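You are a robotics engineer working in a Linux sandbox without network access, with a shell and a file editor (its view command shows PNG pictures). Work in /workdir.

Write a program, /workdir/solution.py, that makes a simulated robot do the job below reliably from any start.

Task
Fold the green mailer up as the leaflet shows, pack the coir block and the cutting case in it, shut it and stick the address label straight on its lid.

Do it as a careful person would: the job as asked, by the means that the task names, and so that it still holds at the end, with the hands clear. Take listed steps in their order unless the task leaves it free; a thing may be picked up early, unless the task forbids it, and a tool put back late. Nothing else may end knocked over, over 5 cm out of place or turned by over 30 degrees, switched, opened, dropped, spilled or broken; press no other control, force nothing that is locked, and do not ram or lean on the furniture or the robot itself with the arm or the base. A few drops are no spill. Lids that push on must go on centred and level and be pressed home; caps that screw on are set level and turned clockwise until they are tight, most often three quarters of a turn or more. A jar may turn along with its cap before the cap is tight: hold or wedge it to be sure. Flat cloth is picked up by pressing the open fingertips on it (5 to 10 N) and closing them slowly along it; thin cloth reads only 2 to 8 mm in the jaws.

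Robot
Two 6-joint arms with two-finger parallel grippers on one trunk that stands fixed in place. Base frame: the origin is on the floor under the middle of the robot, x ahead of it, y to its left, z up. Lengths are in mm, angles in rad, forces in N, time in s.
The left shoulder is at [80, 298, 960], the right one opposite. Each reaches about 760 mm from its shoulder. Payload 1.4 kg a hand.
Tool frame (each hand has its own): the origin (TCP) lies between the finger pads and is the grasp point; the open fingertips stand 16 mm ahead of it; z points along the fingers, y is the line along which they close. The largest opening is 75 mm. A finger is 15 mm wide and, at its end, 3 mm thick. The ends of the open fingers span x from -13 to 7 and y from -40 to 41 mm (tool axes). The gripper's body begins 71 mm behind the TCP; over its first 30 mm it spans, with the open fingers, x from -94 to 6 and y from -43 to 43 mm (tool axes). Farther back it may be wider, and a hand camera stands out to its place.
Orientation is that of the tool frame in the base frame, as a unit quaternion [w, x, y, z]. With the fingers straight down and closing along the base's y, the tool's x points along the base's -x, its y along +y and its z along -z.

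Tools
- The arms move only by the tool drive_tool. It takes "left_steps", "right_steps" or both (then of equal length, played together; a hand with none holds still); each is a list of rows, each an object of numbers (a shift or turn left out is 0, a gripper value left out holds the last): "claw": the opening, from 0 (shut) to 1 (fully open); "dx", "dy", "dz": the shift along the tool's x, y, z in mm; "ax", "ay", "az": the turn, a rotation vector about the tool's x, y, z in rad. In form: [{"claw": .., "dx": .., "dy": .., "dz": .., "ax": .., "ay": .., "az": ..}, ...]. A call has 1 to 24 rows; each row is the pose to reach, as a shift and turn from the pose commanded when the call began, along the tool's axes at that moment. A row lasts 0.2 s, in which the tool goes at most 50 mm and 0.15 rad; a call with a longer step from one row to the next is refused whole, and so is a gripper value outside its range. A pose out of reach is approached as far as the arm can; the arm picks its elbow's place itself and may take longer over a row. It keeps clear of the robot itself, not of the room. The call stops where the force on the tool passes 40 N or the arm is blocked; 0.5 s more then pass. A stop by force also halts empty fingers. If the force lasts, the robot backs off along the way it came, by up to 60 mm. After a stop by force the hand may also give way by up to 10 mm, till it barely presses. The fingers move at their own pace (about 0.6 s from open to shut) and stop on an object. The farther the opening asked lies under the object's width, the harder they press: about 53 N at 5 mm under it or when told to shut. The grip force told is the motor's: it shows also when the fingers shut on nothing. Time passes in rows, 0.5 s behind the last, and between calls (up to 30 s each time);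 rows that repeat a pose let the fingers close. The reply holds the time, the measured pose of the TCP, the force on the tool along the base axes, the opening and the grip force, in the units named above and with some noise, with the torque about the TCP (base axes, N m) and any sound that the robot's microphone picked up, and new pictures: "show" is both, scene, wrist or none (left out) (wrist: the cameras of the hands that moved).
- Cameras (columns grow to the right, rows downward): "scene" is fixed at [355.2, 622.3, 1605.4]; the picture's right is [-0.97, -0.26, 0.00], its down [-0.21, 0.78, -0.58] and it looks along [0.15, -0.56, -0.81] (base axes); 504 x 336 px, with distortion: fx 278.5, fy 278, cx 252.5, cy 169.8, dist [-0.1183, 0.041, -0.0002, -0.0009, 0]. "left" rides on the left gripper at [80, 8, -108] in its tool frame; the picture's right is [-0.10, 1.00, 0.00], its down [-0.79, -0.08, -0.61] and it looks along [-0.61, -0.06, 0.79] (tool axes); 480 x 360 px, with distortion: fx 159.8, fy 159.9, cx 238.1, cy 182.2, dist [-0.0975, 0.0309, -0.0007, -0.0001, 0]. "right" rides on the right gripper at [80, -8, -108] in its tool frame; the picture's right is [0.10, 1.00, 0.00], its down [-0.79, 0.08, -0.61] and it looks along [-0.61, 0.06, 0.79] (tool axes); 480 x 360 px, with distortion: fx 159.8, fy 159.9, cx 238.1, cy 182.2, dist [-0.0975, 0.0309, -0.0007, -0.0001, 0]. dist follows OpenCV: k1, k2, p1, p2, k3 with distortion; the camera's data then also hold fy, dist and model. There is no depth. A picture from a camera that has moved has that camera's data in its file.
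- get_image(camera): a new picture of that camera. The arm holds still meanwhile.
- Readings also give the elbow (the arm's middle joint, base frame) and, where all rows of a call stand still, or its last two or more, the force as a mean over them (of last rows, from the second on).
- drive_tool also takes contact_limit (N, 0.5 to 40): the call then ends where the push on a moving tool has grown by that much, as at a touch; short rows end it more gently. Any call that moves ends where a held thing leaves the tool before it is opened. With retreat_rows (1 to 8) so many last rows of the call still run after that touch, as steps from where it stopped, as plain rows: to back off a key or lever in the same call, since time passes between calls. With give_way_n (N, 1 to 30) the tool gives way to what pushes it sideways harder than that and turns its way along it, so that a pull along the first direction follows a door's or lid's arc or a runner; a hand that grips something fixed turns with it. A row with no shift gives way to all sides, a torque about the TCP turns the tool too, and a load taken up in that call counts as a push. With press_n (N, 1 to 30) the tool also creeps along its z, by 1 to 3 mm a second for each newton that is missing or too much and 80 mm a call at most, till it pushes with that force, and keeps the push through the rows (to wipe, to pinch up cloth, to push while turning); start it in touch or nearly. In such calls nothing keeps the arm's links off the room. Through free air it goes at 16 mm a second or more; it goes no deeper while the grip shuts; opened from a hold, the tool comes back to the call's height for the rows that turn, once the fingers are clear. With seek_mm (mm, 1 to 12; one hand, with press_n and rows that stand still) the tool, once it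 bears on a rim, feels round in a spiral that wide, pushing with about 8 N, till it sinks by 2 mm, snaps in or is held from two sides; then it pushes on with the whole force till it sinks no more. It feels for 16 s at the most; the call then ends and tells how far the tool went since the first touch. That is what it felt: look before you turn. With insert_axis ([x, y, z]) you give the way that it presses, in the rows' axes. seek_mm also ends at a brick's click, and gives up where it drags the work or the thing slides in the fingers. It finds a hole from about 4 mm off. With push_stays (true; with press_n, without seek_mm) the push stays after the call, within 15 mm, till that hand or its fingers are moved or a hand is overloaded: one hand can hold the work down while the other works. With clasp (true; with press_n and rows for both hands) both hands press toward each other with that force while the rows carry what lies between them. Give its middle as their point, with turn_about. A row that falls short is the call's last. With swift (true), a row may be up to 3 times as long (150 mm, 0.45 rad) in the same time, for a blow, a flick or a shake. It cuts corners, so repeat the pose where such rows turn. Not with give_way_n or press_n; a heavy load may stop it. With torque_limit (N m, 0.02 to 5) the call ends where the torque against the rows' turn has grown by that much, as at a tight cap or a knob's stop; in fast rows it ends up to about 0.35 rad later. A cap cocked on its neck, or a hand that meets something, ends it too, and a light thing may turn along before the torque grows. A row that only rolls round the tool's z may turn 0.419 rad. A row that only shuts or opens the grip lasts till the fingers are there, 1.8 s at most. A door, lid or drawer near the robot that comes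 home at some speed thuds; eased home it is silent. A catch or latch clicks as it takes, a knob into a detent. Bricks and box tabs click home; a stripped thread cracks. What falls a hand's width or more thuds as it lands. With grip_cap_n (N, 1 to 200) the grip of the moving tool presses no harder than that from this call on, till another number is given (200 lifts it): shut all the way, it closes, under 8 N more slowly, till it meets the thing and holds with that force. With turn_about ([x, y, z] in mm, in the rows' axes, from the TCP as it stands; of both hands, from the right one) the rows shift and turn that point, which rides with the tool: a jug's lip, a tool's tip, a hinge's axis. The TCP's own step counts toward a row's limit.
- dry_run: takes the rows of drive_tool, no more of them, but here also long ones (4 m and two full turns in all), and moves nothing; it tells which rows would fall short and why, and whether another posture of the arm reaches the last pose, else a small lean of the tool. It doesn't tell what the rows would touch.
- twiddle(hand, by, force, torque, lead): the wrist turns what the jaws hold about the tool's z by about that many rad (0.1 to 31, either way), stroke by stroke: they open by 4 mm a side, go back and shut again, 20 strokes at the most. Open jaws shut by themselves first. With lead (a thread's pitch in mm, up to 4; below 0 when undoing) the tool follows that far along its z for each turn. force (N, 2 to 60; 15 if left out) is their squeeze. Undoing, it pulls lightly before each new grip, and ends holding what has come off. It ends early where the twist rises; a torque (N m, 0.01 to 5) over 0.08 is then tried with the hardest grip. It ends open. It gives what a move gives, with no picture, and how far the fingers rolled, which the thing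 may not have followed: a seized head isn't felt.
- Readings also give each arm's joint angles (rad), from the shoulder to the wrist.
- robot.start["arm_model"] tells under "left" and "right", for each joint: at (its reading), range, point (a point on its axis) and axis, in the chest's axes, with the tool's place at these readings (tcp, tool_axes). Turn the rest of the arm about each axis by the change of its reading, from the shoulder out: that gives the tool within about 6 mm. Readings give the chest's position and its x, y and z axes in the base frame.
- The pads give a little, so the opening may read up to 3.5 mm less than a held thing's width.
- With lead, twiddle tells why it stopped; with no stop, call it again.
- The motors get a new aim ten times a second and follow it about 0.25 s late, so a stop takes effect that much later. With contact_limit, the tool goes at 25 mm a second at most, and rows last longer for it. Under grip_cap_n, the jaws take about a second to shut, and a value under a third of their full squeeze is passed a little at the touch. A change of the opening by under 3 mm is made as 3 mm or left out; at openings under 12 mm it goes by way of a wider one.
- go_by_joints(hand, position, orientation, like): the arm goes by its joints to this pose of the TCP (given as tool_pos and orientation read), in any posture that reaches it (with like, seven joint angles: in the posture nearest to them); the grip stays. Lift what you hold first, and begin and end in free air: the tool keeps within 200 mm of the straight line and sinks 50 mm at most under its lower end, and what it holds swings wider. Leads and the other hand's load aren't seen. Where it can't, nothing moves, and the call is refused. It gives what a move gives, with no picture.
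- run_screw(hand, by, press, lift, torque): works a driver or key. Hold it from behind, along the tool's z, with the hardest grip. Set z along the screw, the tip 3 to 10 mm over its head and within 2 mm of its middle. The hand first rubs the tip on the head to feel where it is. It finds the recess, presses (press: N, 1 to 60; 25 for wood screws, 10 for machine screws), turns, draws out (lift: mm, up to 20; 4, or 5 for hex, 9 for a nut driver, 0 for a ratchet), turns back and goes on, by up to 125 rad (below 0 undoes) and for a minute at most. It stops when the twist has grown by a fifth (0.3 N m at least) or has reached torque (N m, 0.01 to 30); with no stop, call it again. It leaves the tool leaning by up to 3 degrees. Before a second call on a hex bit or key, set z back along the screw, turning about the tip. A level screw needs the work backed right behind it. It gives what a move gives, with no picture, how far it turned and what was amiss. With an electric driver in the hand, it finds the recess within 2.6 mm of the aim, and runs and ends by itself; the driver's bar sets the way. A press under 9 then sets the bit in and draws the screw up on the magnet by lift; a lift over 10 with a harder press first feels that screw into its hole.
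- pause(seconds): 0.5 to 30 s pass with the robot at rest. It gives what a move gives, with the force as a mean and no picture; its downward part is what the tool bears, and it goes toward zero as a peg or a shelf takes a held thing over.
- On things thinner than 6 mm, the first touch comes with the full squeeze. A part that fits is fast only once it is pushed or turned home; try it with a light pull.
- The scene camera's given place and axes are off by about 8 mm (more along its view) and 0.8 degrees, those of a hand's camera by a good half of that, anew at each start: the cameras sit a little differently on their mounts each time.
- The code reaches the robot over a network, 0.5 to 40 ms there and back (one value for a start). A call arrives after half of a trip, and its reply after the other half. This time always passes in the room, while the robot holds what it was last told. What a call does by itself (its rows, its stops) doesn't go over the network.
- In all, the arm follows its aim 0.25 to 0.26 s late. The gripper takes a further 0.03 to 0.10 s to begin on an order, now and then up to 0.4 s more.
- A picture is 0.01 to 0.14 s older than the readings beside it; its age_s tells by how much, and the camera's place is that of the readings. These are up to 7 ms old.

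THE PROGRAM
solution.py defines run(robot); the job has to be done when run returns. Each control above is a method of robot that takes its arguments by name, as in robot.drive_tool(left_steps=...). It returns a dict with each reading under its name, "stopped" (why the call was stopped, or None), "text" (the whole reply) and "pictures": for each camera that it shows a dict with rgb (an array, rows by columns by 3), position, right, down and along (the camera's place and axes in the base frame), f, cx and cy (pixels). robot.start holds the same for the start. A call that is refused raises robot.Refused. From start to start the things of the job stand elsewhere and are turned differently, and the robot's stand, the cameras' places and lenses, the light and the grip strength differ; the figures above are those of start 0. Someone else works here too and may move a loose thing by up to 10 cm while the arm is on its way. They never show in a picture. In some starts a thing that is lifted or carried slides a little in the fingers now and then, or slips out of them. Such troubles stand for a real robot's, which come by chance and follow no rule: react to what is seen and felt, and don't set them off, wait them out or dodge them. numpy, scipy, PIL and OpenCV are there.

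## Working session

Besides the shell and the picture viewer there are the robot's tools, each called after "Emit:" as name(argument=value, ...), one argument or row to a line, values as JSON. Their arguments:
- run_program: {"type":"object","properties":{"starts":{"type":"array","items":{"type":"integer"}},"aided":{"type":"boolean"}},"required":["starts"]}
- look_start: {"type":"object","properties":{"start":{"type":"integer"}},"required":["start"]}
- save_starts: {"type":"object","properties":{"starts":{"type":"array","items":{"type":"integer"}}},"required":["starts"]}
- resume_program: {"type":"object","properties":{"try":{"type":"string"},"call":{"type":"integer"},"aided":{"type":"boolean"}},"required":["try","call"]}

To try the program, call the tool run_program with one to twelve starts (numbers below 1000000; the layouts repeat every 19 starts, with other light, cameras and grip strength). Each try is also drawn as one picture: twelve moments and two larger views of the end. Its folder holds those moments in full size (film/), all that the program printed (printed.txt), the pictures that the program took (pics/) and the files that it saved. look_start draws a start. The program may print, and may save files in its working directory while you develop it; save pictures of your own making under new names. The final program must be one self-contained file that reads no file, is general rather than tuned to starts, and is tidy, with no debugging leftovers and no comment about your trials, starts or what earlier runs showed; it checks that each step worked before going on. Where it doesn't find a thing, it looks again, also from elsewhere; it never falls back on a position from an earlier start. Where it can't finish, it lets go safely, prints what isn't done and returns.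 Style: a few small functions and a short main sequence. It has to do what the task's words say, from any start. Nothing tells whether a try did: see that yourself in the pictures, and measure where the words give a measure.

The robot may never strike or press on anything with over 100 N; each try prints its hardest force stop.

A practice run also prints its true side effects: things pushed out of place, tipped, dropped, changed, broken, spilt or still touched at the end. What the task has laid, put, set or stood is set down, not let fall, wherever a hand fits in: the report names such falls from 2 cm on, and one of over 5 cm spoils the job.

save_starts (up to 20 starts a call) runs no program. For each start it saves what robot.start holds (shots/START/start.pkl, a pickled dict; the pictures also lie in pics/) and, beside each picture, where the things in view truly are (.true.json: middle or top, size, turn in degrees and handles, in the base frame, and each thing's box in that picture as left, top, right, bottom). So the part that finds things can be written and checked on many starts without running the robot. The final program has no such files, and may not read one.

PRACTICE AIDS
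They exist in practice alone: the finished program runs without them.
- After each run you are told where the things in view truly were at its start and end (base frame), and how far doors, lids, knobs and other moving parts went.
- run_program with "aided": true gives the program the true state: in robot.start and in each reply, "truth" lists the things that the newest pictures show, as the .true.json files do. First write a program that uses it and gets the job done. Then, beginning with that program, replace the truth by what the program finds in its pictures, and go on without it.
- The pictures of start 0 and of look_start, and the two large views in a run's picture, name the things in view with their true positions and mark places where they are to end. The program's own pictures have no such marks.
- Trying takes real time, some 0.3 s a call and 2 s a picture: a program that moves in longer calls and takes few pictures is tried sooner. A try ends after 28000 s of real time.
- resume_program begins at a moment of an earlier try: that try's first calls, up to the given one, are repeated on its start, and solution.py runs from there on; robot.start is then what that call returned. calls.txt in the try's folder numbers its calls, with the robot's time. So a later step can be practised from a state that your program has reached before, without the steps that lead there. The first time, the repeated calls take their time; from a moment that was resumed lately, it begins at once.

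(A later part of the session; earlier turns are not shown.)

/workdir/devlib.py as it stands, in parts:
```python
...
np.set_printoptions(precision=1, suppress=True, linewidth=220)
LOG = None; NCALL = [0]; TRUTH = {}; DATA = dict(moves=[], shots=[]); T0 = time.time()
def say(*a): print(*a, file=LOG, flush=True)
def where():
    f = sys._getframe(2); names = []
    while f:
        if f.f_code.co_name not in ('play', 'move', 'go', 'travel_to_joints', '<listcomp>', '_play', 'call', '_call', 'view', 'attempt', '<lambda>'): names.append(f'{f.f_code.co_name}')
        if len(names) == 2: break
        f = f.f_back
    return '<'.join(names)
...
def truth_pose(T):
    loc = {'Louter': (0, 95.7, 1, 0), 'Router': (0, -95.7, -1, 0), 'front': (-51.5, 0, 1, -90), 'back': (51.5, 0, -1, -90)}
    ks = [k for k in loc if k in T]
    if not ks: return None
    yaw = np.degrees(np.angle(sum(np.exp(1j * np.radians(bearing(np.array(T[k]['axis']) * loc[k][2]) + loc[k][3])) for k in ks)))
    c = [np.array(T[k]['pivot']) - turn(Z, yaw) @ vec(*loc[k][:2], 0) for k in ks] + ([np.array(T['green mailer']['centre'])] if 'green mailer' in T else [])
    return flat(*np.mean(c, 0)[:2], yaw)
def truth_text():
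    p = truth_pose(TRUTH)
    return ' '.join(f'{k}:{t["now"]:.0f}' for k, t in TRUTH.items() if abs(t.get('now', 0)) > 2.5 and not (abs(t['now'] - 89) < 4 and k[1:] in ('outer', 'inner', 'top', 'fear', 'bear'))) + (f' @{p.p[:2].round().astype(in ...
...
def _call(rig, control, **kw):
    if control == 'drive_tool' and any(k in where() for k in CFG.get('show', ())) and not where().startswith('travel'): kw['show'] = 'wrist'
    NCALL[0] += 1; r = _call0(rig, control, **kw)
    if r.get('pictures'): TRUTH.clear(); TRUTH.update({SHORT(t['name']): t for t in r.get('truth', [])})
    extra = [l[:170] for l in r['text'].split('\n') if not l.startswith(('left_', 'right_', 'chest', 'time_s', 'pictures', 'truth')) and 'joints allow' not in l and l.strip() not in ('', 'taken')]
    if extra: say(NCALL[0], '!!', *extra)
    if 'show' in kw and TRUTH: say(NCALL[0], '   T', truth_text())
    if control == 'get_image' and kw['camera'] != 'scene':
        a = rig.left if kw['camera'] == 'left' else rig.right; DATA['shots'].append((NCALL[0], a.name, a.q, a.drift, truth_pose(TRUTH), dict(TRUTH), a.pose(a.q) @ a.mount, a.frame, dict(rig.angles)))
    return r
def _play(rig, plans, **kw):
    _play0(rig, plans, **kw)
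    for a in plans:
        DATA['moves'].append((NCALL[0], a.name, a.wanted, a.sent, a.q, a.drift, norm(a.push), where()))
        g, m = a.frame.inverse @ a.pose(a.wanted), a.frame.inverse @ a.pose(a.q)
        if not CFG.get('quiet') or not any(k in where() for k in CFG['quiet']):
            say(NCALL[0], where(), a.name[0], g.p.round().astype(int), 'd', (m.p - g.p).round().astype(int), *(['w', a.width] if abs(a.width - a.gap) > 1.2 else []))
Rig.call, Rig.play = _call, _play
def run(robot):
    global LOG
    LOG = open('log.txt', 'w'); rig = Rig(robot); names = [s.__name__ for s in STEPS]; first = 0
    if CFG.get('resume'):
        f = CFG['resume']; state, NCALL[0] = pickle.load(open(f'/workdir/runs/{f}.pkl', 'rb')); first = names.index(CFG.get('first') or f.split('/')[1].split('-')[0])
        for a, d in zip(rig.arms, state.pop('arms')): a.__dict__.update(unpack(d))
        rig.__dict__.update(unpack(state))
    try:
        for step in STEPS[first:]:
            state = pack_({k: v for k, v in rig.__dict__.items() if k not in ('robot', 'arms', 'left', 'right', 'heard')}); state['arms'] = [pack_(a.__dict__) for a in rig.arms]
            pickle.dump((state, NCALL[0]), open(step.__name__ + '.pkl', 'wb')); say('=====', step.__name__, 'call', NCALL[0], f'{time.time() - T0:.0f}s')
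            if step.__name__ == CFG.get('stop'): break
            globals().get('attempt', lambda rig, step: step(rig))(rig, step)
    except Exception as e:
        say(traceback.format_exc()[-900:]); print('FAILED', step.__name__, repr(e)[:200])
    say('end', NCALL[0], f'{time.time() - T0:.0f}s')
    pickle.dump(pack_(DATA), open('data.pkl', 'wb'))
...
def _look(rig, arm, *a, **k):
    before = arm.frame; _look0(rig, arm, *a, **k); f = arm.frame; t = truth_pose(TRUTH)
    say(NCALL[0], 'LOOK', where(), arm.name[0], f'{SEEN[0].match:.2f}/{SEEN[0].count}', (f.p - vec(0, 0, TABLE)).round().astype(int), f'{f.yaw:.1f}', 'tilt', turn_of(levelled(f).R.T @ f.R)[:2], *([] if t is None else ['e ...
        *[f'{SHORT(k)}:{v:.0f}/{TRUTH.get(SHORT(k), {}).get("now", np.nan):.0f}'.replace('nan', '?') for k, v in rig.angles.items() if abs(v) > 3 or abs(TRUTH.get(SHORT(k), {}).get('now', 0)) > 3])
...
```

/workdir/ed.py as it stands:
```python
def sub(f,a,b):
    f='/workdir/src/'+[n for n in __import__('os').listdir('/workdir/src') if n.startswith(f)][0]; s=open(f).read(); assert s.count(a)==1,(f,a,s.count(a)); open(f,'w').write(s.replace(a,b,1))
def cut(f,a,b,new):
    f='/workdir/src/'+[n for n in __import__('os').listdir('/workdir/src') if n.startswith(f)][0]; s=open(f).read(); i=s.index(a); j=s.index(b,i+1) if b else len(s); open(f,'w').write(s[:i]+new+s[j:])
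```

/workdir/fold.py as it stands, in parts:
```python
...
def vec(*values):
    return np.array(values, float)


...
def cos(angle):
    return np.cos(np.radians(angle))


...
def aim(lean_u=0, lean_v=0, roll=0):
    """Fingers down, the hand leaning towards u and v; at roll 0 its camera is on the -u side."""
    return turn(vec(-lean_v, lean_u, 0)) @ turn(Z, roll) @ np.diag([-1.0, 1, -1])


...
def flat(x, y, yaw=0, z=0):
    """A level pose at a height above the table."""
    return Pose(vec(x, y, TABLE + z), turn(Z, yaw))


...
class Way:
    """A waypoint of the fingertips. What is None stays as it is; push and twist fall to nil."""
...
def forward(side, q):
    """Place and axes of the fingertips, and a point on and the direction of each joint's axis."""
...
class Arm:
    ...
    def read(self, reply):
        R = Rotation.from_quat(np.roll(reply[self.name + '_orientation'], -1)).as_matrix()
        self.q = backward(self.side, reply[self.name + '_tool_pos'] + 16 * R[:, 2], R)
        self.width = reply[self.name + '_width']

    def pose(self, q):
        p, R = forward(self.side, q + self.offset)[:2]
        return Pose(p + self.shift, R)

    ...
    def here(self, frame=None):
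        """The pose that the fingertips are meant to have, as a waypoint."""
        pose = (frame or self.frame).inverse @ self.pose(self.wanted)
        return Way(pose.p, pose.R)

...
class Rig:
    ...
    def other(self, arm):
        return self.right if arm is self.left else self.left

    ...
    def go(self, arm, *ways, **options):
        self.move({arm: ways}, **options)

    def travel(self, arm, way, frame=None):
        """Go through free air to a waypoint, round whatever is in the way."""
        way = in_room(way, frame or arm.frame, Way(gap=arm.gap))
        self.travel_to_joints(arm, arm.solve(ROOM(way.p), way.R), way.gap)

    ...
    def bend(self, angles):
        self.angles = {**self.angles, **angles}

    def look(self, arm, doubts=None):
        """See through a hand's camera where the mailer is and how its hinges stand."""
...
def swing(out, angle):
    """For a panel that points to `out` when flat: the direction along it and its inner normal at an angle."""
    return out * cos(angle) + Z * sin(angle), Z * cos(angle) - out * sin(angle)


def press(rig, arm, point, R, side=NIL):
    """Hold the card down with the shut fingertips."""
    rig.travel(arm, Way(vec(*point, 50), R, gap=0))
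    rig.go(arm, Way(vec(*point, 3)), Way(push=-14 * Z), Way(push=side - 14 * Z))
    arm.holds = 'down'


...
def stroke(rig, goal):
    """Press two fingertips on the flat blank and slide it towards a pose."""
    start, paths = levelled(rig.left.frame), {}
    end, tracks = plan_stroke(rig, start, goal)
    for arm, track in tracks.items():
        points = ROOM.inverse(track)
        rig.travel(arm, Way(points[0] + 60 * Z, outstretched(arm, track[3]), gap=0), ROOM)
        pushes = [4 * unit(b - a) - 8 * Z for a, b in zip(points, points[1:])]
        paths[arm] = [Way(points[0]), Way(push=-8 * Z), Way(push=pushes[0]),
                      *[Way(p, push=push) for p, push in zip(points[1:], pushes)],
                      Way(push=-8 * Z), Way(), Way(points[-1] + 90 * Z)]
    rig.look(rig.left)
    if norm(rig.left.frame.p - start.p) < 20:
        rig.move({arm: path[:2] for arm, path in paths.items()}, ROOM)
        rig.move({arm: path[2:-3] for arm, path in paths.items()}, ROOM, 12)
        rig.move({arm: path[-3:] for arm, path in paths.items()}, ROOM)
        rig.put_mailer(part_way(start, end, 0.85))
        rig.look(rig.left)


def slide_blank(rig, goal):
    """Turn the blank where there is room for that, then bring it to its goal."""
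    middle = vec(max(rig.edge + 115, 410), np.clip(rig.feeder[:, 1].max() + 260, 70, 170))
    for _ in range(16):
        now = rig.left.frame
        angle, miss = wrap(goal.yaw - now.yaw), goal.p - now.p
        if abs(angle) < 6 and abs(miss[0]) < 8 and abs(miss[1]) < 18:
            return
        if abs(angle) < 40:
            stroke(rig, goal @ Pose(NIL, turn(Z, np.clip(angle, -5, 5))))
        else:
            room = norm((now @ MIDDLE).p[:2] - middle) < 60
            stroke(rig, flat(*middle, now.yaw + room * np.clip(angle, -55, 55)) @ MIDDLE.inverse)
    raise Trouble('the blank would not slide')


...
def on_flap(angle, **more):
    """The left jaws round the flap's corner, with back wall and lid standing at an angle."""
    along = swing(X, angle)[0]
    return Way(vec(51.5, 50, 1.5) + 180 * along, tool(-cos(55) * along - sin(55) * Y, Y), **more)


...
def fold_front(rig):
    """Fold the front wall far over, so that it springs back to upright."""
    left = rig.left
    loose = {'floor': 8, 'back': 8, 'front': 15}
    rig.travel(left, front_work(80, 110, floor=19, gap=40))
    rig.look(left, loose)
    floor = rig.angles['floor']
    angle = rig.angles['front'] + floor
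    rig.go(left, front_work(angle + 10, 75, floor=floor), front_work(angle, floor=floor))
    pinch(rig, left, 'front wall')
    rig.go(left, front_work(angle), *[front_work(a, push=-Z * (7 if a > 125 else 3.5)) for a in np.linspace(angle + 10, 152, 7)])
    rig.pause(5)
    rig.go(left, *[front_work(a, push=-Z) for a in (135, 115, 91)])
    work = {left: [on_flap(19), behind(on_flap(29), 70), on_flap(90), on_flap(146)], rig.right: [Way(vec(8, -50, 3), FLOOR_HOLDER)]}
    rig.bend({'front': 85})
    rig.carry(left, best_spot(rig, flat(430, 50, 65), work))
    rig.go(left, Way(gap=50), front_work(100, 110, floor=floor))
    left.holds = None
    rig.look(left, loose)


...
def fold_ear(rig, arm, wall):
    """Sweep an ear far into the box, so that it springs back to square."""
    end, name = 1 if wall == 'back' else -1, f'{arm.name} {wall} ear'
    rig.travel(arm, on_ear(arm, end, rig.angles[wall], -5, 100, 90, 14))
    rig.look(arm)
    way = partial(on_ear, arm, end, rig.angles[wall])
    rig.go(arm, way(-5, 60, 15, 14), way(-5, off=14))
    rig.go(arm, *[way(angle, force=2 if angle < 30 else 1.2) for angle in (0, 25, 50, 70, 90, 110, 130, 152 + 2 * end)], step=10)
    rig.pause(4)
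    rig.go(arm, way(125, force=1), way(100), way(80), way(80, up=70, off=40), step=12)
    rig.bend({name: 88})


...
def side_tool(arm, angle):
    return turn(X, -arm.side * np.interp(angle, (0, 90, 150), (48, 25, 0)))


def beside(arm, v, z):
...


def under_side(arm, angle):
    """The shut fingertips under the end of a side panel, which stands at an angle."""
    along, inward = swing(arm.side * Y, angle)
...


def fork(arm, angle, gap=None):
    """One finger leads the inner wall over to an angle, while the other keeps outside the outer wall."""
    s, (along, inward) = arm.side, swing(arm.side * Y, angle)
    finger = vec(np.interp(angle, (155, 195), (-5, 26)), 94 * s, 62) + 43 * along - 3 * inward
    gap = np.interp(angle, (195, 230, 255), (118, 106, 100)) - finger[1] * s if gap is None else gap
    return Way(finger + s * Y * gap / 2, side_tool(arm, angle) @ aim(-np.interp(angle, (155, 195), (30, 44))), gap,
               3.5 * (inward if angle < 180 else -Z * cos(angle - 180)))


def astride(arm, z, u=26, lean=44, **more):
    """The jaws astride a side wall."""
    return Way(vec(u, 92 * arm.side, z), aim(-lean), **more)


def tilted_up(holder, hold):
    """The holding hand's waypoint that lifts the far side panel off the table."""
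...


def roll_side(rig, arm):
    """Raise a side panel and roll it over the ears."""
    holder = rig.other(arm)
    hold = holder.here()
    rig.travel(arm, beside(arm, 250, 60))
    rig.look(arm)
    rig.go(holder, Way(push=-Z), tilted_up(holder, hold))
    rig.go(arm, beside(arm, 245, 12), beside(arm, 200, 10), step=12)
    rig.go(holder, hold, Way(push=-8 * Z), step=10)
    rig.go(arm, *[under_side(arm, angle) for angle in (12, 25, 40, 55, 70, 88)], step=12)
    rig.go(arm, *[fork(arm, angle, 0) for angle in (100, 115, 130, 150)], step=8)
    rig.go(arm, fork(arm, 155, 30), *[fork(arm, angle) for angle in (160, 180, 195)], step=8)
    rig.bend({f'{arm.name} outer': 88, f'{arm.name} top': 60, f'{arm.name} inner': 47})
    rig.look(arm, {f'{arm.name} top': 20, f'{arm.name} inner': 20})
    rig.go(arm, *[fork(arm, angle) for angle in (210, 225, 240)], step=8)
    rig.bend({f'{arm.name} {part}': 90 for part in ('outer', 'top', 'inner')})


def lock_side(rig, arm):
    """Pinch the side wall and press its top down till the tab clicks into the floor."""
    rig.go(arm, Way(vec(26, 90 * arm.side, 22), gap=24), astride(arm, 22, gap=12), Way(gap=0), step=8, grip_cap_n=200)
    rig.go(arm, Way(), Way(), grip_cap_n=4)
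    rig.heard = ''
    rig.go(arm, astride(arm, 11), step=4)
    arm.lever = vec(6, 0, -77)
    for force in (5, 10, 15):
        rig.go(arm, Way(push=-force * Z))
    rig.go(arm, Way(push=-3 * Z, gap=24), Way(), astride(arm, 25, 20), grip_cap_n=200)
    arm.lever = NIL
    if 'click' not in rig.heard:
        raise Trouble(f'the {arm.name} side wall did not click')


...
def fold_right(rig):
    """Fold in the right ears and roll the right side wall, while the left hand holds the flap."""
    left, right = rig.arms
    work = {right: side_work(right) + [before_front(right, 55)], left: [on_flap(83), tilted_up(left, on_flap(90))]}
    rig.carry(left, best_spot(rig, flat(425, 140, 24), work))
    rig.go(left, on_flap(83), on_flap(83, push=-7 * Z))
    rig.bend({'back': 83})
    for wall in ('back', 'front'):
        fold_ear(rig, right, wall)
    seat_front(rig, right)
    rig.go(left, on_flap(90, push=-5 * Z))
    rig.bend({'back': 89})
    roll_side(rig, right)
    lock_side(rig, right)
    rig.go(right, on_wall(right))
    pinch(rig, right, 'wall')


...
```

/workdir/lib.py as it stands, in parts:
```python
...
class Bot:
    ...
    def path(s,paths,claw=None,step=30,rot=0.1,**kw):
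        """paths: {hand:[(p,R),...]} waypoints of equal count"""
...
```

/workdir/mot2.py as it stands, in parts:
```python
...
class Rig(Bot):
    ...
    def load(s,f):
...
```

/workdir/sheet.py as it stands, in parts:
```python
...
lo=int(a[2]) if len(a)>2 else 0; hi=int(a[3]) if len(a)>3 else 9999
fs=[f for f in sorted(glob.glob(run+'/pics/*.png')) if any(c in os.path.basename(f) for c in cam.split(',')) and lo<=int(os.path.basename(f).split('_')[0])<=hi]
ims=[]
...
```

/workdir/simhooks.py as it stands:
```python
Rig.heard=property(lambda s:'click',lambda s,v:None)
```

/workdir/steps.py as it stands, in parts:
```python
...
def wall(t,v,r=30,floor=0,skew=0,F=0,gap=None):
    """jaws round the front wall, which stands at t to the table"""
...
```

```bash
cd /workdir; cat > ll <<'E'
#!/bin/bash
d=$(ls -d /workdir/runs/* | sort -V | tail -1); [ -n "$1" ] && d=$(ls -d /workdir/runs/$1* | tail -1); cat $d/log.txt | sed -E 's/  */ /g; s/\[ /[/g' | grep -v '^ *[~^]*$\|^ File' | cut -c1-230
E
python3 - <<'E'
s=open('/workdir/devlib.py').read()
s=s.replace("""    if 'show' in kw and TRUTH: say(NCALL[0], '   T', truth_text())
""","""    PEND[0] = ('| ' + truth_text()) if 'show' in kw and TRUTH else ''
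    for cam, pic in (r.get('pictures') or {}).items(): cv2.imwrite(f'c{NCALL[0]:03d}_{cam}.jpg', pic['rgb'][..., ::-1], [1, 97])
""")
s=s.replace("LOG = None;","PEND = ['']; LOG = None;")
s=s.replace("""say(NCALL[0], where(), a.name[0], g.p.round().astype(int), 'd', (m.p - g.p).round().astype(int), *(['w', a.width] if abs(a.width - a.gap) > 1.2 else []))""",
"""say(NCALL[0], where().split('<')[0], a.name[0], g.p.round().astype(int), 'd', (m.p - g.p).round().astype(int), *(['w', a.width] if abs(a.width - a.gap) > 1.2 else []), PEND[0] if a is list(plans)[-1] else '')""")
s=s.replace("""say(traceback.format_exc()[-900:]); print""","""say('FAILED', repr(e)[:300], *[f'{f.name}:{f.lineno}' for f in traceback.extract_tb(e.__traceback__)[1:]]); print""")
s=s.replace("""say(NCALL[0], '!!', *extra)""","""say(NCALL[0], '!!', *extra, *([f"{k} {r[k]}" for k in ('left_tool_pos', 'left_contact_force', 'left_joint angles', 'right_tool_pos', 'right_contact_force', 'right_joint angles')] if r.get('stopped') else []))""")
s=s.replace("say(NCALL[0], 'LOOK', where(),","say(NCALL[0], 'LOOK', where().split('<')[0],")
s=s.replace("DATA['shots'].append((NCALL[0], a.name, a.q, a.drift, truth_pose(TRUTH), dict(TRUTH), a.pose(a.q) @ a.mount, a.frame, dict(rig.angles)))","DATA['shots'].append((NCALL[0], a.name, a.q, a.drift, truth_pose(TRUTH), dict(TRUTH), a.pose(a.at) @ a.mount, a.frame, dict(rig.angles), where(), {k: v for k, v in r['pictures'][a.name].items() if k in ('f', 'fy', 'cx', 'cy', 'dist')}))")
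open('/workdir/devlib.py','w').write(s)
s=open('/workdir/sheet.py').read()
s=s.replace("""fs=[f for f in sorted(glob.glob(run+'/pics/*.png')) if any(c in os.path.basename(f) for c in cam.split(',')) and lo<=int(os.path.basename(f).split('_')[0])<=hi]""","""fs=[f for f in sorted(glob.glob(run+'/c*.jpg')+glob.glob(run+'/*/c*.jpg')) or sorted(glob.glob(run+'/pics/*.png')) if any(c in os.path.basename(f) for c in cam.split(',')) and lo<=int(os.path.basename(f).split('_')[0].lstrip('c'))<=hi]""")
open('/workdir/sheet.py','w').write(s)
E
./ll 073_start1 | grep " T \|LOOK" | sed -n '/^158/,/^190/p' | cut -c1-200; ls runs/073_start1/pics | grep png | tail -14 | tr '\n' ' '
```

```text
158 T flap:-8 Lfear:-14 lid:17 front:86 Lbear:-3 back:138 @[456 59] 68.3
160 T lid:5 back:87 front:86 Lfear:-14 @[458 61] 68.3
165 LOOK fold_ear<fold_right r 0.65/56 [354 206 2] 34.8 tilt [0.2 0.2] err [4. 2.5] -0.5 front:86/? back:78/73 lid:1/5 flap:-0/5 Rfear:-1/-14
166 T flap:5 lid:5 Rfear:-14 back:72 @[349 203] 35.3
167 T Rbear:157 flap:5 back:72 lid:5 Rfear:-14 front:86 @[349 203] 34.8
169 T flap:5 lid:5 Rfear:-14 back:72 @[349 203] 35.3
171 LOOK fold_ear<fold_right r 0.93/154 [347 205 1] 35.3 tilt [0.1 -0.1] err [-1.8 1.5] 0.1 front:85/? back:75/72 lid:1/5 flap:0/5 Rfear:-1/-14 Rbear:88/91
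172 T Rfear:-13 flap:5 lid:5 front:86 back:72 @[349 203] 35.3
173 T Rfear:154 flap:5 front:81 lid:5 back:72 @[348 203] 35.3
175 T flap:5 lid:5 front:81 @[348 203] 35.3
178 T flap:5 front:91 lid:5 back:72 @[348 203] 35.3 tilt 1
179 T flap:5 lid:5 front:87 back:72 @[348 203] 35.3
182 LOOK roll_side<fold_right r 0.94/237 [349 203 -1] 35.4 tilt [0.2 -0.3] err [0.4 -0.3] -0.2 front:88/? back:83/78 lid:2/6 flap:1/5 Rfear:88/89 Rbear:89/91
183 T lid:3 back:72 @[361 218] 36.1 tilt 16
184 T lid:3 back:72 @[360 218] 36.1 tilt 16
185 T Rinner:4 Rtop:5 Router:8 lid:5 back:85 @[364 216] 36.1
186 T Rinner:6 Rtop:7 Router:85 lid:7 front:87 back:83 @[364 216] 36.1
187 T Rinner:13 Rtop:60 front:87 lid:7 back:83 @[364 216] 36.1
188 T Router:60 Rtop:43 Rinner:23 front:87 lid:6 back:83 @[364 216] 36.1
189 LOOK roll_side<fold_right r 0.79/120 [363 217 3] 36.1 tilt [-0. -0.4] err [-1.2 0.8] 0.0 front:89/87 back:86/83 lid:2/6 Rfear:87/89 Rbear:89/91 Router:88/60 Rtop:60/43 Rinner:47/23
190 T Rfear:76 Router:54 Rtop:49 Rinner:27 flap:-5 lid:7 front:75 back:90 @[383 229] 36.1
220_right.png 221_left.png 222_right.png 223_right.png 224_right.png 225_right.png 226_right.png 227_right.png 228_right.png 229_right.png 230_right.png 232_right.png 233_right.png 234_right.png 
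```

```bash
cd /workdir; ./sheet.py 073_start1 right 2 1.5 222 225 90 20 420 260
```

```text
/workdir/runs/073_start1 4
```

View /workdir/tmp/c.png

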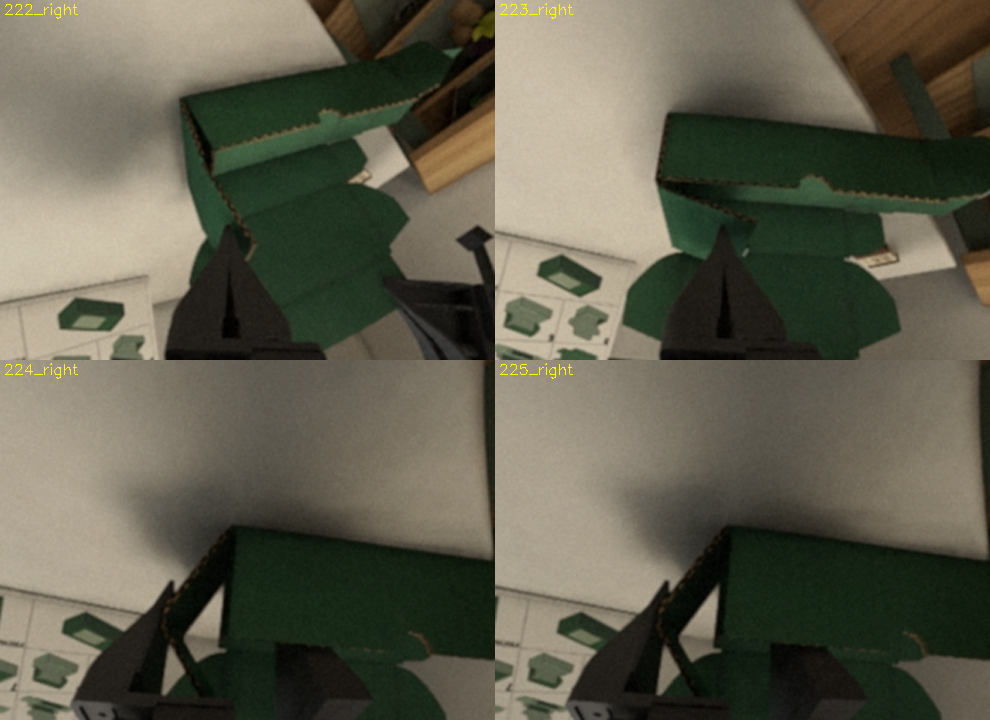

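```bash
cd /workdir; python3 - <<'E'
import sys; sys.path.insert(0,'/workdir')
from ed import *
cut('8',"def fork(","def astride(",'''def fork(arm, angle):
    """One finger leads the inner wall over to an angle, while the other keeps outside the outer wall."""
    s, (along, inward) = arm.side, swing(arm.side * Y, angle)
    finger = vec(np.interp(angle, (130, 190), (-5, 26)), 94 * s, 62) + 37 * along - 3 * inward
    gap = np.interp(angle, (195, 230, 255), (118, 106, 100)) - finger[1] * s if angle > 180 else 60
    R = side_tool(arm, angle) @ aim(-np.interp(angle, (130, 190), (30, 44)))
    return Way(finger + s * R[:, 1] * gap / 2, R, gap,
               np.interp(angle, (90, 150), (2, 3.5)) * (inward if angle < 180 else -Z * cos(angle - 180)))


''')
cut('8',"def roll_side(","def lock_side(",'''def roll_side(rig, arm):
    """Raise a side panel and roll it over the ears."""
    holder, side = rig.other(arm), arm.name + ' '
    hold = holder.here()
    rig.travel(arm, beside(arm, 250, 60))
    rig.look(arm)
    rig.go(holder, Way(push=-Z), tilted_up(holder, hold))
    rig.go(arm, beside(arm, 245, 12), beside(arm, 200, 10), step=12)
    rig.go(holder, hold, Way(push=-8 * Z), step=10)
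    rig.bend({side + 'outer': 7})
    rig.look(arm, {side + 'top': 4, side + 'inner': 4})
    if holder.holds == 'flap':
        set_back(rig, 91)
    rig.go(arm, *[under_side(arm, angle) for angle in (12, 25, 40, 55, 70, 85)], step=12)
    rig.go(arm, *[fork(arm, angle) for angle in (92, 110, 130, 150)], step=8)
    rig.go(arm, *[fork(arm, angle) for angle in (165, 180, 195)], step=8)
    rig.bend({side + 'outer': 86, side + 'top': 75, side + 'inner': 35})
    rig.look(arm, {side + 'outer': 10, side + 'top': 20, side + 'inner': 20})
    rig.go(arm, *[fork(arm, angle) for angle in (210, 225, 240)], step=8)
    rig.bend({side + part: 90 for part in ('outer', 'top', 'inner')})


''')
sub('8',"def roll_side(",'''def set_back(rig, angle):
    """Lead the held flap so that it stands at an angle to the floor as the right hand sees it."""
    left = rig.left
    left.frame = flat(*rig.right.frame.p[:2], left.frame.yaw)
    left.frame.p += left.frame.R[:, 1] * (left.here().p[1] - on_flap(angle).p[1])
    rig.go(left, on_flap(angle, push=-7 * Z), step=6)
    rig.bend({'back': angle - 3})


def roll_side(''')
sub('8',"""    rig.go(left, on_flap(83), on_flap(83, push=-7 * Z))
    rig.bend({'back': 83})
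""","""    rig.go(left, Way(push=-7 * Z))
    rig.bend({'back': 80, 'lid': 6.5})
    rig.travel(right, beside(right, 250, 100))
    rig.look(right, {'back': 10, 'flap': 4})
    set_back(rig, 85)
""")
sub('8',"""    rig.go(left, on_flap(90, push=-5 * Z))
    rig.bend({'back': 89})
""","""    set_back(rig, 91)
""")
sub('8',"""-5, 100, 90, 14))""","""-12, 100, 90, 14))""")
sub('8',"""way(-5, 60, 15, 14), way(-5, off=14))""","""way(-12, 60, 15, 14), way(-12, off=14))""")
sub('7','''def press(rig''','''def touch_down(point):
    return [Way(point + height * Z) for height in (18, 11, 6, 3, 0)]


def press(rig''')
sub('7',"rig.go(arm, Way(vec(*point, 3)), Way(push=-14 * Z)","rig.go(arm, *touch_down(vec(*point, 3)), Way(push=-14 * Z)")
sub('7',"paths[arm] = [Way(points[0]), Way(push=-8 * Z)","paths[arm] = [*touch_down(points[0]), Way(push=-8 * Z)")
sub('7',"path[:2] for","path[:6] for"); sub('7',"path[2:-3] for","path[6:-3] for")
sub('7',"abs(miss[0]) < 8 and","abs(miss[0]) < 10 and")
sub('7',"""    rig.bend({'front': 85})
""","""    rig.bend({'front': 85, 'left front ear': -12, 'right front ear': -12})
""")
E
./build "dict(show=('crease_walls','fold_ear','seat_front','roll_side','lock_side','set_back'), quiet=('travel','survey','rest','stroke','park','settle'))"; ./sim.py 0,1 take_front 2>&1 | cut -c1-190
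```

```text
fold_front:1163<<module>:77 llow 0:12 1:12
travel:665<fold_back:1181 rslack 0:2j2
travel:665<press:1002 rslack 0:2j2
travel:665<fold_ear:1216 rslack 1:2j2
```

Emit:
run_program(
  starts=[0,1],
  aided=true,
)

```text
start 0: the program ran to its end; ended at 166 s after 75 calls; force stops 0; side effects: none; picture: runs/074_start0/film.png
truly, at the start (base frame, mm): green mailer middle [463.0, 121.0, 736.0], turned -82.0 degrees; coir block middle [461.0, 426.0, 743.0], turned -86.0 degrees; green mailer inside top [467.0, 121.0, 738.0], turned -82.0 degrees; cutting case middle [566.0, 416.0, 743.0], turned 76.0 degrees; address label middle [530.0, -239.0, 810.0], turned -115.0 degrees; green mailer right front ear middle [399.0, -3.0, 736.0], turned to -0.0 degrees (shut 90.0, open 0.0); green mailer front wall middle [383.0, 110.0, 736.0], turned to 0.0 degrees (shut 90.0, open 0.0); green mailer right outer wall middle [480.0, -3.0, 736.0], turned to -0.0 degrees (shut 90.0, open 0.0); green mailer left front ear middle [369.0, 224.0, 736.0], turned to -0.0 degrees (shut 90.0, open 0.0); green mailer right wall top middle [484.0, -36.0, 736.0], turned to -0.0 degrees (shut 90.0, open 0.0); green mailer right inner wall middle [488.0, -68.0, 736.0], turned to -0.0 degrees (shut 90.0, open 0.0); green mailer left wall top middle [442.0, 278.0, 736.0], turned to -0.0 degrees (shut 90.0, open 0.0); green mailer left inner wall middle [438.0, 310.0, 736.0], turned to -0.0 degrees (shut 90.0, open 0.0); green mailer left outer wall middle [446.0, 245.0, 736.0], turned to -0.0 degrees (shut 90.0, open 0.0); green mailer right back ear middle [557.0, 18.0, 736.0], turned to 0.0 degrees (shut 90.0, open 0.0); green mailer left back ear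 middle [527.0, 245.0, 736.0], turned to 0.0 degrees (shut 90.0, open 0.0)
truly, at the end (base frame, mm): green mailer middle [463.0, 121.0, 736.0], turned -82.0 degrees; coir block middle [476.0, 501.0, 743.0], turned -91.0 degrees; green mailer inside top [467.0, 121.0, 738.0], turned -82.0 degrees; cutting case middle [563.0, 420.0, 743.0], turned 75.0 degrees; address label middle [530.0, -239.0, 810.0], turned -115.0 degrees; green mailer left inner wall middle [438.0, 310.0, 736.0], turned to -0.0 degrees (shut 90.0, open 0.0); green mailer left wall top middle [442.0, 278.0, 736.0], turned to -0.0 degrees (shut 90.0, open 0.0); green mailer left outer wall middle [446.0, 245.0, 736.0], turned to -0.0 degrees (shut 90.0, open 0.0); green mailer left front ear middle [369.0, 224.0, 736.0], turned to -0.0 degrees (shut 90.0, open 0.0); green mailer left back ear middle [527.0, 245.0, 736.0], turned to 0.0 degrees (shut 90.0, open 0.0); green mailer left lid wing middle [608.0, 247.0, 736.0], turned to 0.0 degrees (shut 90.0, open 0.0); label feeder middle [573.0, -259.0, 772.0], turned -115.0 degrees; green mailer front wall middle [383.0, 110.0, 736.0], turned to 0.0 degrees (shut 90.0, open 0.0); green mailer back wall middle [544.0, 132.0, 736.0], turned to -0.0 degrees (shut 90.0, open 0.0); green mailer lid middle [622.0, 142.0, 736.0], turned to -0.0 degrees (shut 90.0, open 0.0); green mailer right inner wall middle [488.0, -68.0, 736.0], turned to -0.0 degrees (shut 90.0, open 0.0)
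truly, parts that move: green mailer right front ear turns from 90 (shut) to 0 (open) degrees: -0 at the start, -0 to -0 on the way, -0 at the end; green mailer front wall turns from 90 (shut) to 0 (open) degrees: 0 at the start, 0 to 0 on the way, 0 at the end; green mailer right outer wall turns from 90 (shut) to 0 (open) degrees: -0 at the start, -0 to -0 on the way, -0 at the end; green mailer left front ear turns from 90 (shut) to 0 (open) degrees: -0 at the start, -0 to -0 on the way, -0 at the end; green mailer right wall top turns from 90 (shut) to 0 (open) degrees: -0 at the start, -0 to -0 on the way, -0 at the end; green mailer right inner wall turns from 90 (shut) to 0 (open) degrees: -0 at the start, -0 to -0 on the way, -0 at the end; green mailer left wall top turns from 90 (shut) to 0 (open) degrees: -0 at the start, -0 to -0 on the way, -0 at the end; green mailer left inner wall turns from 90 (shut) to 0 (open) degrees: -0 at the start, -0 to -0 on the way, -0 at the end
FAILED clear_table Trouble('the cutting case is not in the hand')

start 1: the program ran to its end; ended at 141 s after 58 calls; force stops 0; side effects: none; picture: runs/074_start1/film.png
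truly, at the start (base frame, mm): green mailer middle [459.0, 185.0, 736.0], turned -107.0 degrees; coir block middle [328.0, 377.0, 743.0], turned 101.0 degrees; green mailer inside top [463.0, 184.0, 738.0], turned -107.0 degrees; cutting case middle [597.0, 492.0, 743.0], turned -92.0 degrees; address label middle [519.0, -181.0, 810.0], turned -115.0 degrees; green mailer right front ear middle [350.0, 98.0, 736.0], turned to -0.0 degrees (shut 90.0, open 0.0); green mailer right inner wall middle [404.0, 3.0, 736.0], turned to -0.0 degrees (shut 90.0, open 0.0); green mailer right wall top middle [413.0, 33.0, 736.0], turned to -0.0 degrees (shut 90.0, open 0.0); green mailer right outer wall middle [423.0, 65.0, 736.0], turned to -0.0 degrees (shut 90.0, open 0.0); green mailer front wall middle [382.0, 208.0, 736.0], turned to 0.0 degrees (shut 90.0, open 0.0); green mailer left front ear middle [417.0, 318.0, 736.0], turned to -0.0 degrees (shut 90.0, open 0.0); green mailer right back ear middle [502.0, 52.0, 736.0], turned to 0.0 degrees (shut 90.0, open 0.0); green mailer left outer wall middle [496.0, 305.0, 736.0], turned to -0.0 degrees (shut 90.0, open 0.0); green mailer left wall top middle [505.0, 336.0, 736.0], turned to -0.0 degrees (shut 90.0, open 0.0); green mailer left inner wall middle [515.0, 367.0, 736.0], turned to -0.0 degrees (shut 90.0, open 0.0); green mailer back wall middle [537.0, 161.0, 736.0], turned to -0.0 degrees (shut 90.0, open 0.0)
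truly, at the end (base frame, mm): green mailer middle [459.0, 185.0, 736.0], turned -107.0 degrees; coir block middle [328.0, 377.0, 743.0], turned 101.0 degrees; green mailer inside top [463.0, 184.0, 738.0], turned -107.0 degrees; cutting case middle [633.0, 419.0, 743.0], turned -89.0 degrees; address label middle [519.0, -181.0, 810.0], turned -115.0 degrees; green mailer left inner wall middle [515.0, 367.0, 736.0], turned to -0.0 degrees (shut 90.0, open 0.0); green mailer left wall top middle [505.0, 336.0, 736.0], turned to -0.0 degrees (shut 90.0, open 0.0); green mailer left outer wall middle [496.0, 305.0, 736.0], turned to -0.0 degrees (shut 90.0, open 0.0); green mailer left back ear middle [569.0, 271.0, 736.0], turned to 0.0 degrees (shut 90.0, open 0.0); green mailer left front ear middle [417.0, 318.0, 736.0], turned to -0.0 degrees (shut 90.0, open 0.0); green mailer left lid wing middle [644.0, 239.0, 736.0], turned to 0.0 degrees (shut 90.0, open 0.0); green mailer back wall middle [537.0, 161.0, 736.0], turned to -0.0 degrees (shut 90.0, open 0.0); green mailer front wall middle [382.0, 208.0, 736.0], turned to 0.0 degrees (shut 90.0, open 0.0); green mailer lid middle [613.0, 138.0, 736.0], turned to -0.0 degrees (shut 90.0, open 0.0); label feeder middle [562.0, -201.0, 772.0], turned -115.0 degrees; green mailer tuck flap middle [685.0, 116.0, 736.0], turned to -0.0 degrees (shut 90.0, open 0.0)
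truly, parts that move: green mailer right front ear turns from 90 (shut) to 0 (open) degrees: -0 at the start, -0 to -0 on the way, -0 at the end; green mailer right inner wall turns from 90 (shut) to 0 (open) degrees: -0 at the start, -0 to -0 on the way, -0 at the end; green mailer right wall top turns from 90 (shut) to 0 (open) degrees: -0 at the start, -0 to -0 on the way, -0 at the end; green mailer right outer wall turns from 90 (shut) to 0 (open) degrees: -0 at the start, -0 to -0 on the way, -0 at the end; green mailer front wall turns from 90 (shut) to 0 (open) degrees: 0 at the start, 0 to 0 on the way, 0 at the end; green mailer left front ear turns from 90 (shut) to 0 (open) degrees: -0 at the start, -0 to -0 on the way, -0 at the end; green mailer right back ear turns from 90 (shut) to 0 (open) degrees: 0 at the start, 0 to 0 on the way, 0 at the end; green mailer left outer wall turns from 90 (shut) to 0 (open) degrees: -0 at the start, -0 to -0 on the way, -0 at the end
FAILED clear_table Trouble('the cutting case is not in the hand')
```

```bash
cd /workdir; ./ll 074_start0 | tail -8;  ./ll 074_start1 | tail -8; python3 - <<'E'
import pickle,sys
sys.path.insert(0,'/workdir')
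for r in ('074_start0','074_start1'):
    print(open(f'/workdir/runs/{r}/calls.txt').read().split('\n')[-8:])
E
ls runs/074_start0 | tail -12
```

```text
48 THING coir block [457. 428.] 95 0.72 err [-4. 2.] 0.8
50 THING cutting case [563. 417.] 81 0.74 err [-2.6 1. ] 5.1
52 THING coir block [459. 428.] 95 0.8 err [-2.4 2. ] 0.8
64 THING cutting case [571. 420.] 78 0.77 err [4.8 4.4] 2.0
70 !! stopped in row 1 (left hand): the held thing left the tool; the commanded pose is now the measured one left_tool_pos [581.5, 425.3, 801.8] left_contact_force [-0.7, 0.5, 1.2] left_joint angles [-0.323, 1.398, 0.0, 0.271, 1.3
71 !! stopped in row 1 (left hand): the held thing left the tool; the commanded pose is now the measured one left_tool_pos [580.0, 425.0, 803.4] left_contact_force [0.3, 0.0, 0.7] left_joint angles [-0.323, 1.368, 0.0, 0.325, 1.35
FAILED Trouble('the cutting case is not in the hand') <lambda>:1433 clear_table:986 park:968 set_down:945 check_held:924
end 75 109s
cal [9, 9] 1.11 [457.9 186.6 735. ] -16.4 @[459 185] -16.8 [11 -2 7 -17 -5 -1] [-6 11 10 -9 -29 76] [-3.8 -2.9 1.7] [2.5 -6.7 5. ]
===== clear_table call 45 68s
47 THING label [517. -186.] -27 0.7 err [-2.4 -5.4] -1.6
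50 THING coir block [327. 379.] 102 0.83 err [-1.4 2.4] 0.6
52 THING cutting case [591. 497.] -91 0.6 err [-6. 5.] 1.1
54 THING cutting case [592. 496.] -93 0.59 err [-5. 4.] -0.9
FAILED Trouble('the cutting case is not in the hand') <lambda>:1433 clear_table:986 park:958 pick:938 check_held:924
end 58 92s
['69 151.1 s drive_tool', '70 152.5 s drive_tool', '71 154.2 s drive_tool', '72 154.9 s drive_tool', '73 160.3 s drive_tool', '74 165.1 s drive_tool', '75 166.4 s drive_tool', '']
['52 123.8 s get_image', '53 131.6 s drive_tool', '54 131.7 s get_image', '55 132.9 s drive_tool', '56 133.7 s drive_tool', '57 134.8 s drive_tool', '58 140.6 s drive_tool', '']
c052_left.jpg
c064_left.jpg
calibrate.pkl
calls.txt
clear_table.pkl
data.pkl
film
film.png
log.txt
pics
printed.txt
solution.py
```

```bash
cd /workdir; cat > tmp/mv.py <<'E'
import sys,pickle,glob; sys.path.insert(0,'/workdir')
from fold import *
np.set_printoptions(precision=1,suppress=True,linewidth=200)
d=sorted(glob.glob(f'/workdir/runs/{sys.argv[1]}*'))[-1]; D=pickle.load(open(d+'/data.pkl','rb'))
for n,a,w,s,q,dr,F,wh in D['moves']:
    if int(sys.argv[2])<=n<=int(sys.argv[3]):
        sd=1 if a=='left' else -1; P=forward(sd,w)[0]; print(n,wh,a[0],P,'d',forward(sd,q)[0]-P,'q',np.degrees(w).round(),'dq',((q-w)*1000).round(),dr.round(1))
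E
python3 tmp/mv.py 074_start0 63 71; ./sheet.py 074_start0 left 2 1.3 52 64
```

```text
63 travel<hover l [568.9 421.4 797.1] d [-2.6 -0.9 -2.3] q [ 19.  77.   5.  95.   3. -67.] dq [-2. -2. 13.  1. -5. -1.] [-1.   1.  -1.   1.  -0.8 -1. ]
65 pick<park l [576.2 424.6 769.2] d [-1.7 -1.1 -7.9] q [ 19.  80.   5.  91.   3. -64.] dq [ -2. -19.  69. -44.  -2.   4.] [-1.   1.  -1.  -1.  -0.7  1. ]
66 settle<pick l [576.2 424.6 769.2] d [-5.4 -2.6 -7. ] q [ 19.  80.   5.  91.   3. -64.] dq [ -3. -10.  48. -15.  -5.   4.] [-1.   1.  -1.  -1.  -0.7  1. ]
67 pick<park l [576.1 424.6 741.1] d [-2.7 -2.4 -0.7] q [ 19.  84.   5.  88.   3. -64.] dq [ -4.  38. -75.  51.  -4.   2.] [-1.   1.  -1.  -1.  -0.9  1. ]
68 pick<park l [576.1 424.6 741.1] d [-5.2 -3.  -3.6] q [ 19.  84.   5.  88.   3. -64.] dq [ -5.  23. -34.  34.  -7.   4.] [-1.   1.  -1.  -1.  -0.9  1. ]
69 park<clear_table l [576.2 424.6 769.2] d [ -8.1  -3.6 -11.5] q [ 19.  80.   5.  91.   3. -64.] dq [ -4.  30. -16.  24.  -7.   5.] [-0.9 -1.  -1.   1.  -0.8  0.3]
/workdir/runs/074_start0 2
```

View /workdir/tmp/c.png

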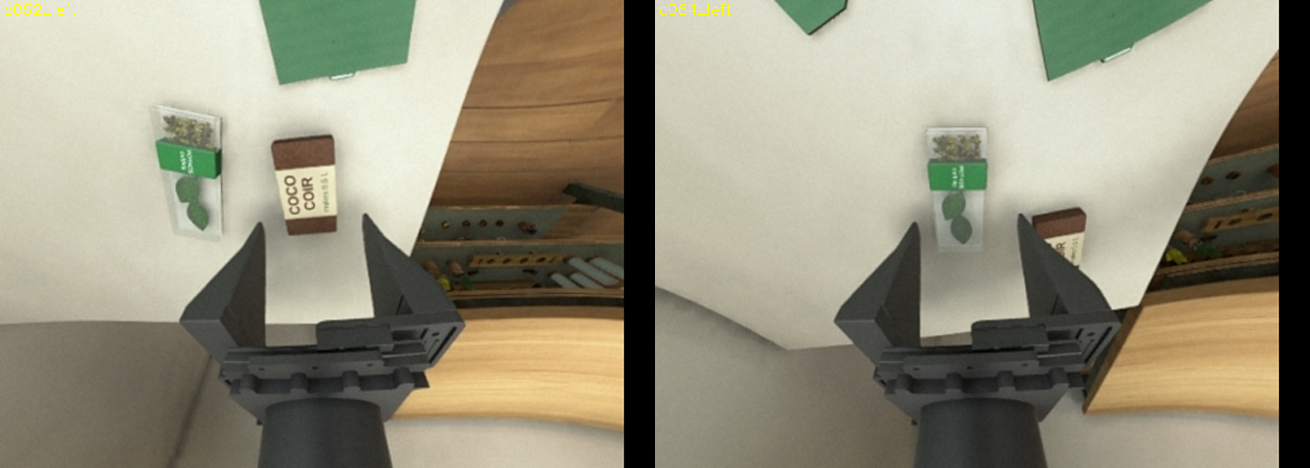

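```bash
cd /workdir; ./sheet.py 069 left,right 3 0.9 0 9999; ls runs/069_start0/pics | grep png | tr '\n' ' '; ls runs/068_start0/pics | grep png | tr '\n' ' '
```

```text
/workdir/runs/069_start0 14
275_right.png 277_right.png 278_left.png 280_left.png 282_left.png 284_left.png 285_left.png 286_right.png 287_left.png 288_right.png 289_left.png 290_right.png 291_left.png 292_right.png 265_right.png 266_right.png 267_right.png 268_right.png 269_right.png 270_right.png 272_right.png 273_right.png 274_right.png 
```

```bash
cd /workdir; python3 - <<'E'
import cv2,numpy as np
f=['068_start0/pics/265_right','068_start0/pics/274_right','069_start0/pics/277_right','069_start0/pics/278_left','069_start0/pics/284_left','069_start0/pics/291_left']
ims=[cv2.imread(f'/workdir/runs/{x}.png') for x in f]
cv2.imwrite('/workdir/tmp/c.png',np.vstack([np.hstack(ims[:3]),np.hstack(ims[3:])]))
E
```

```text
(no output)
```

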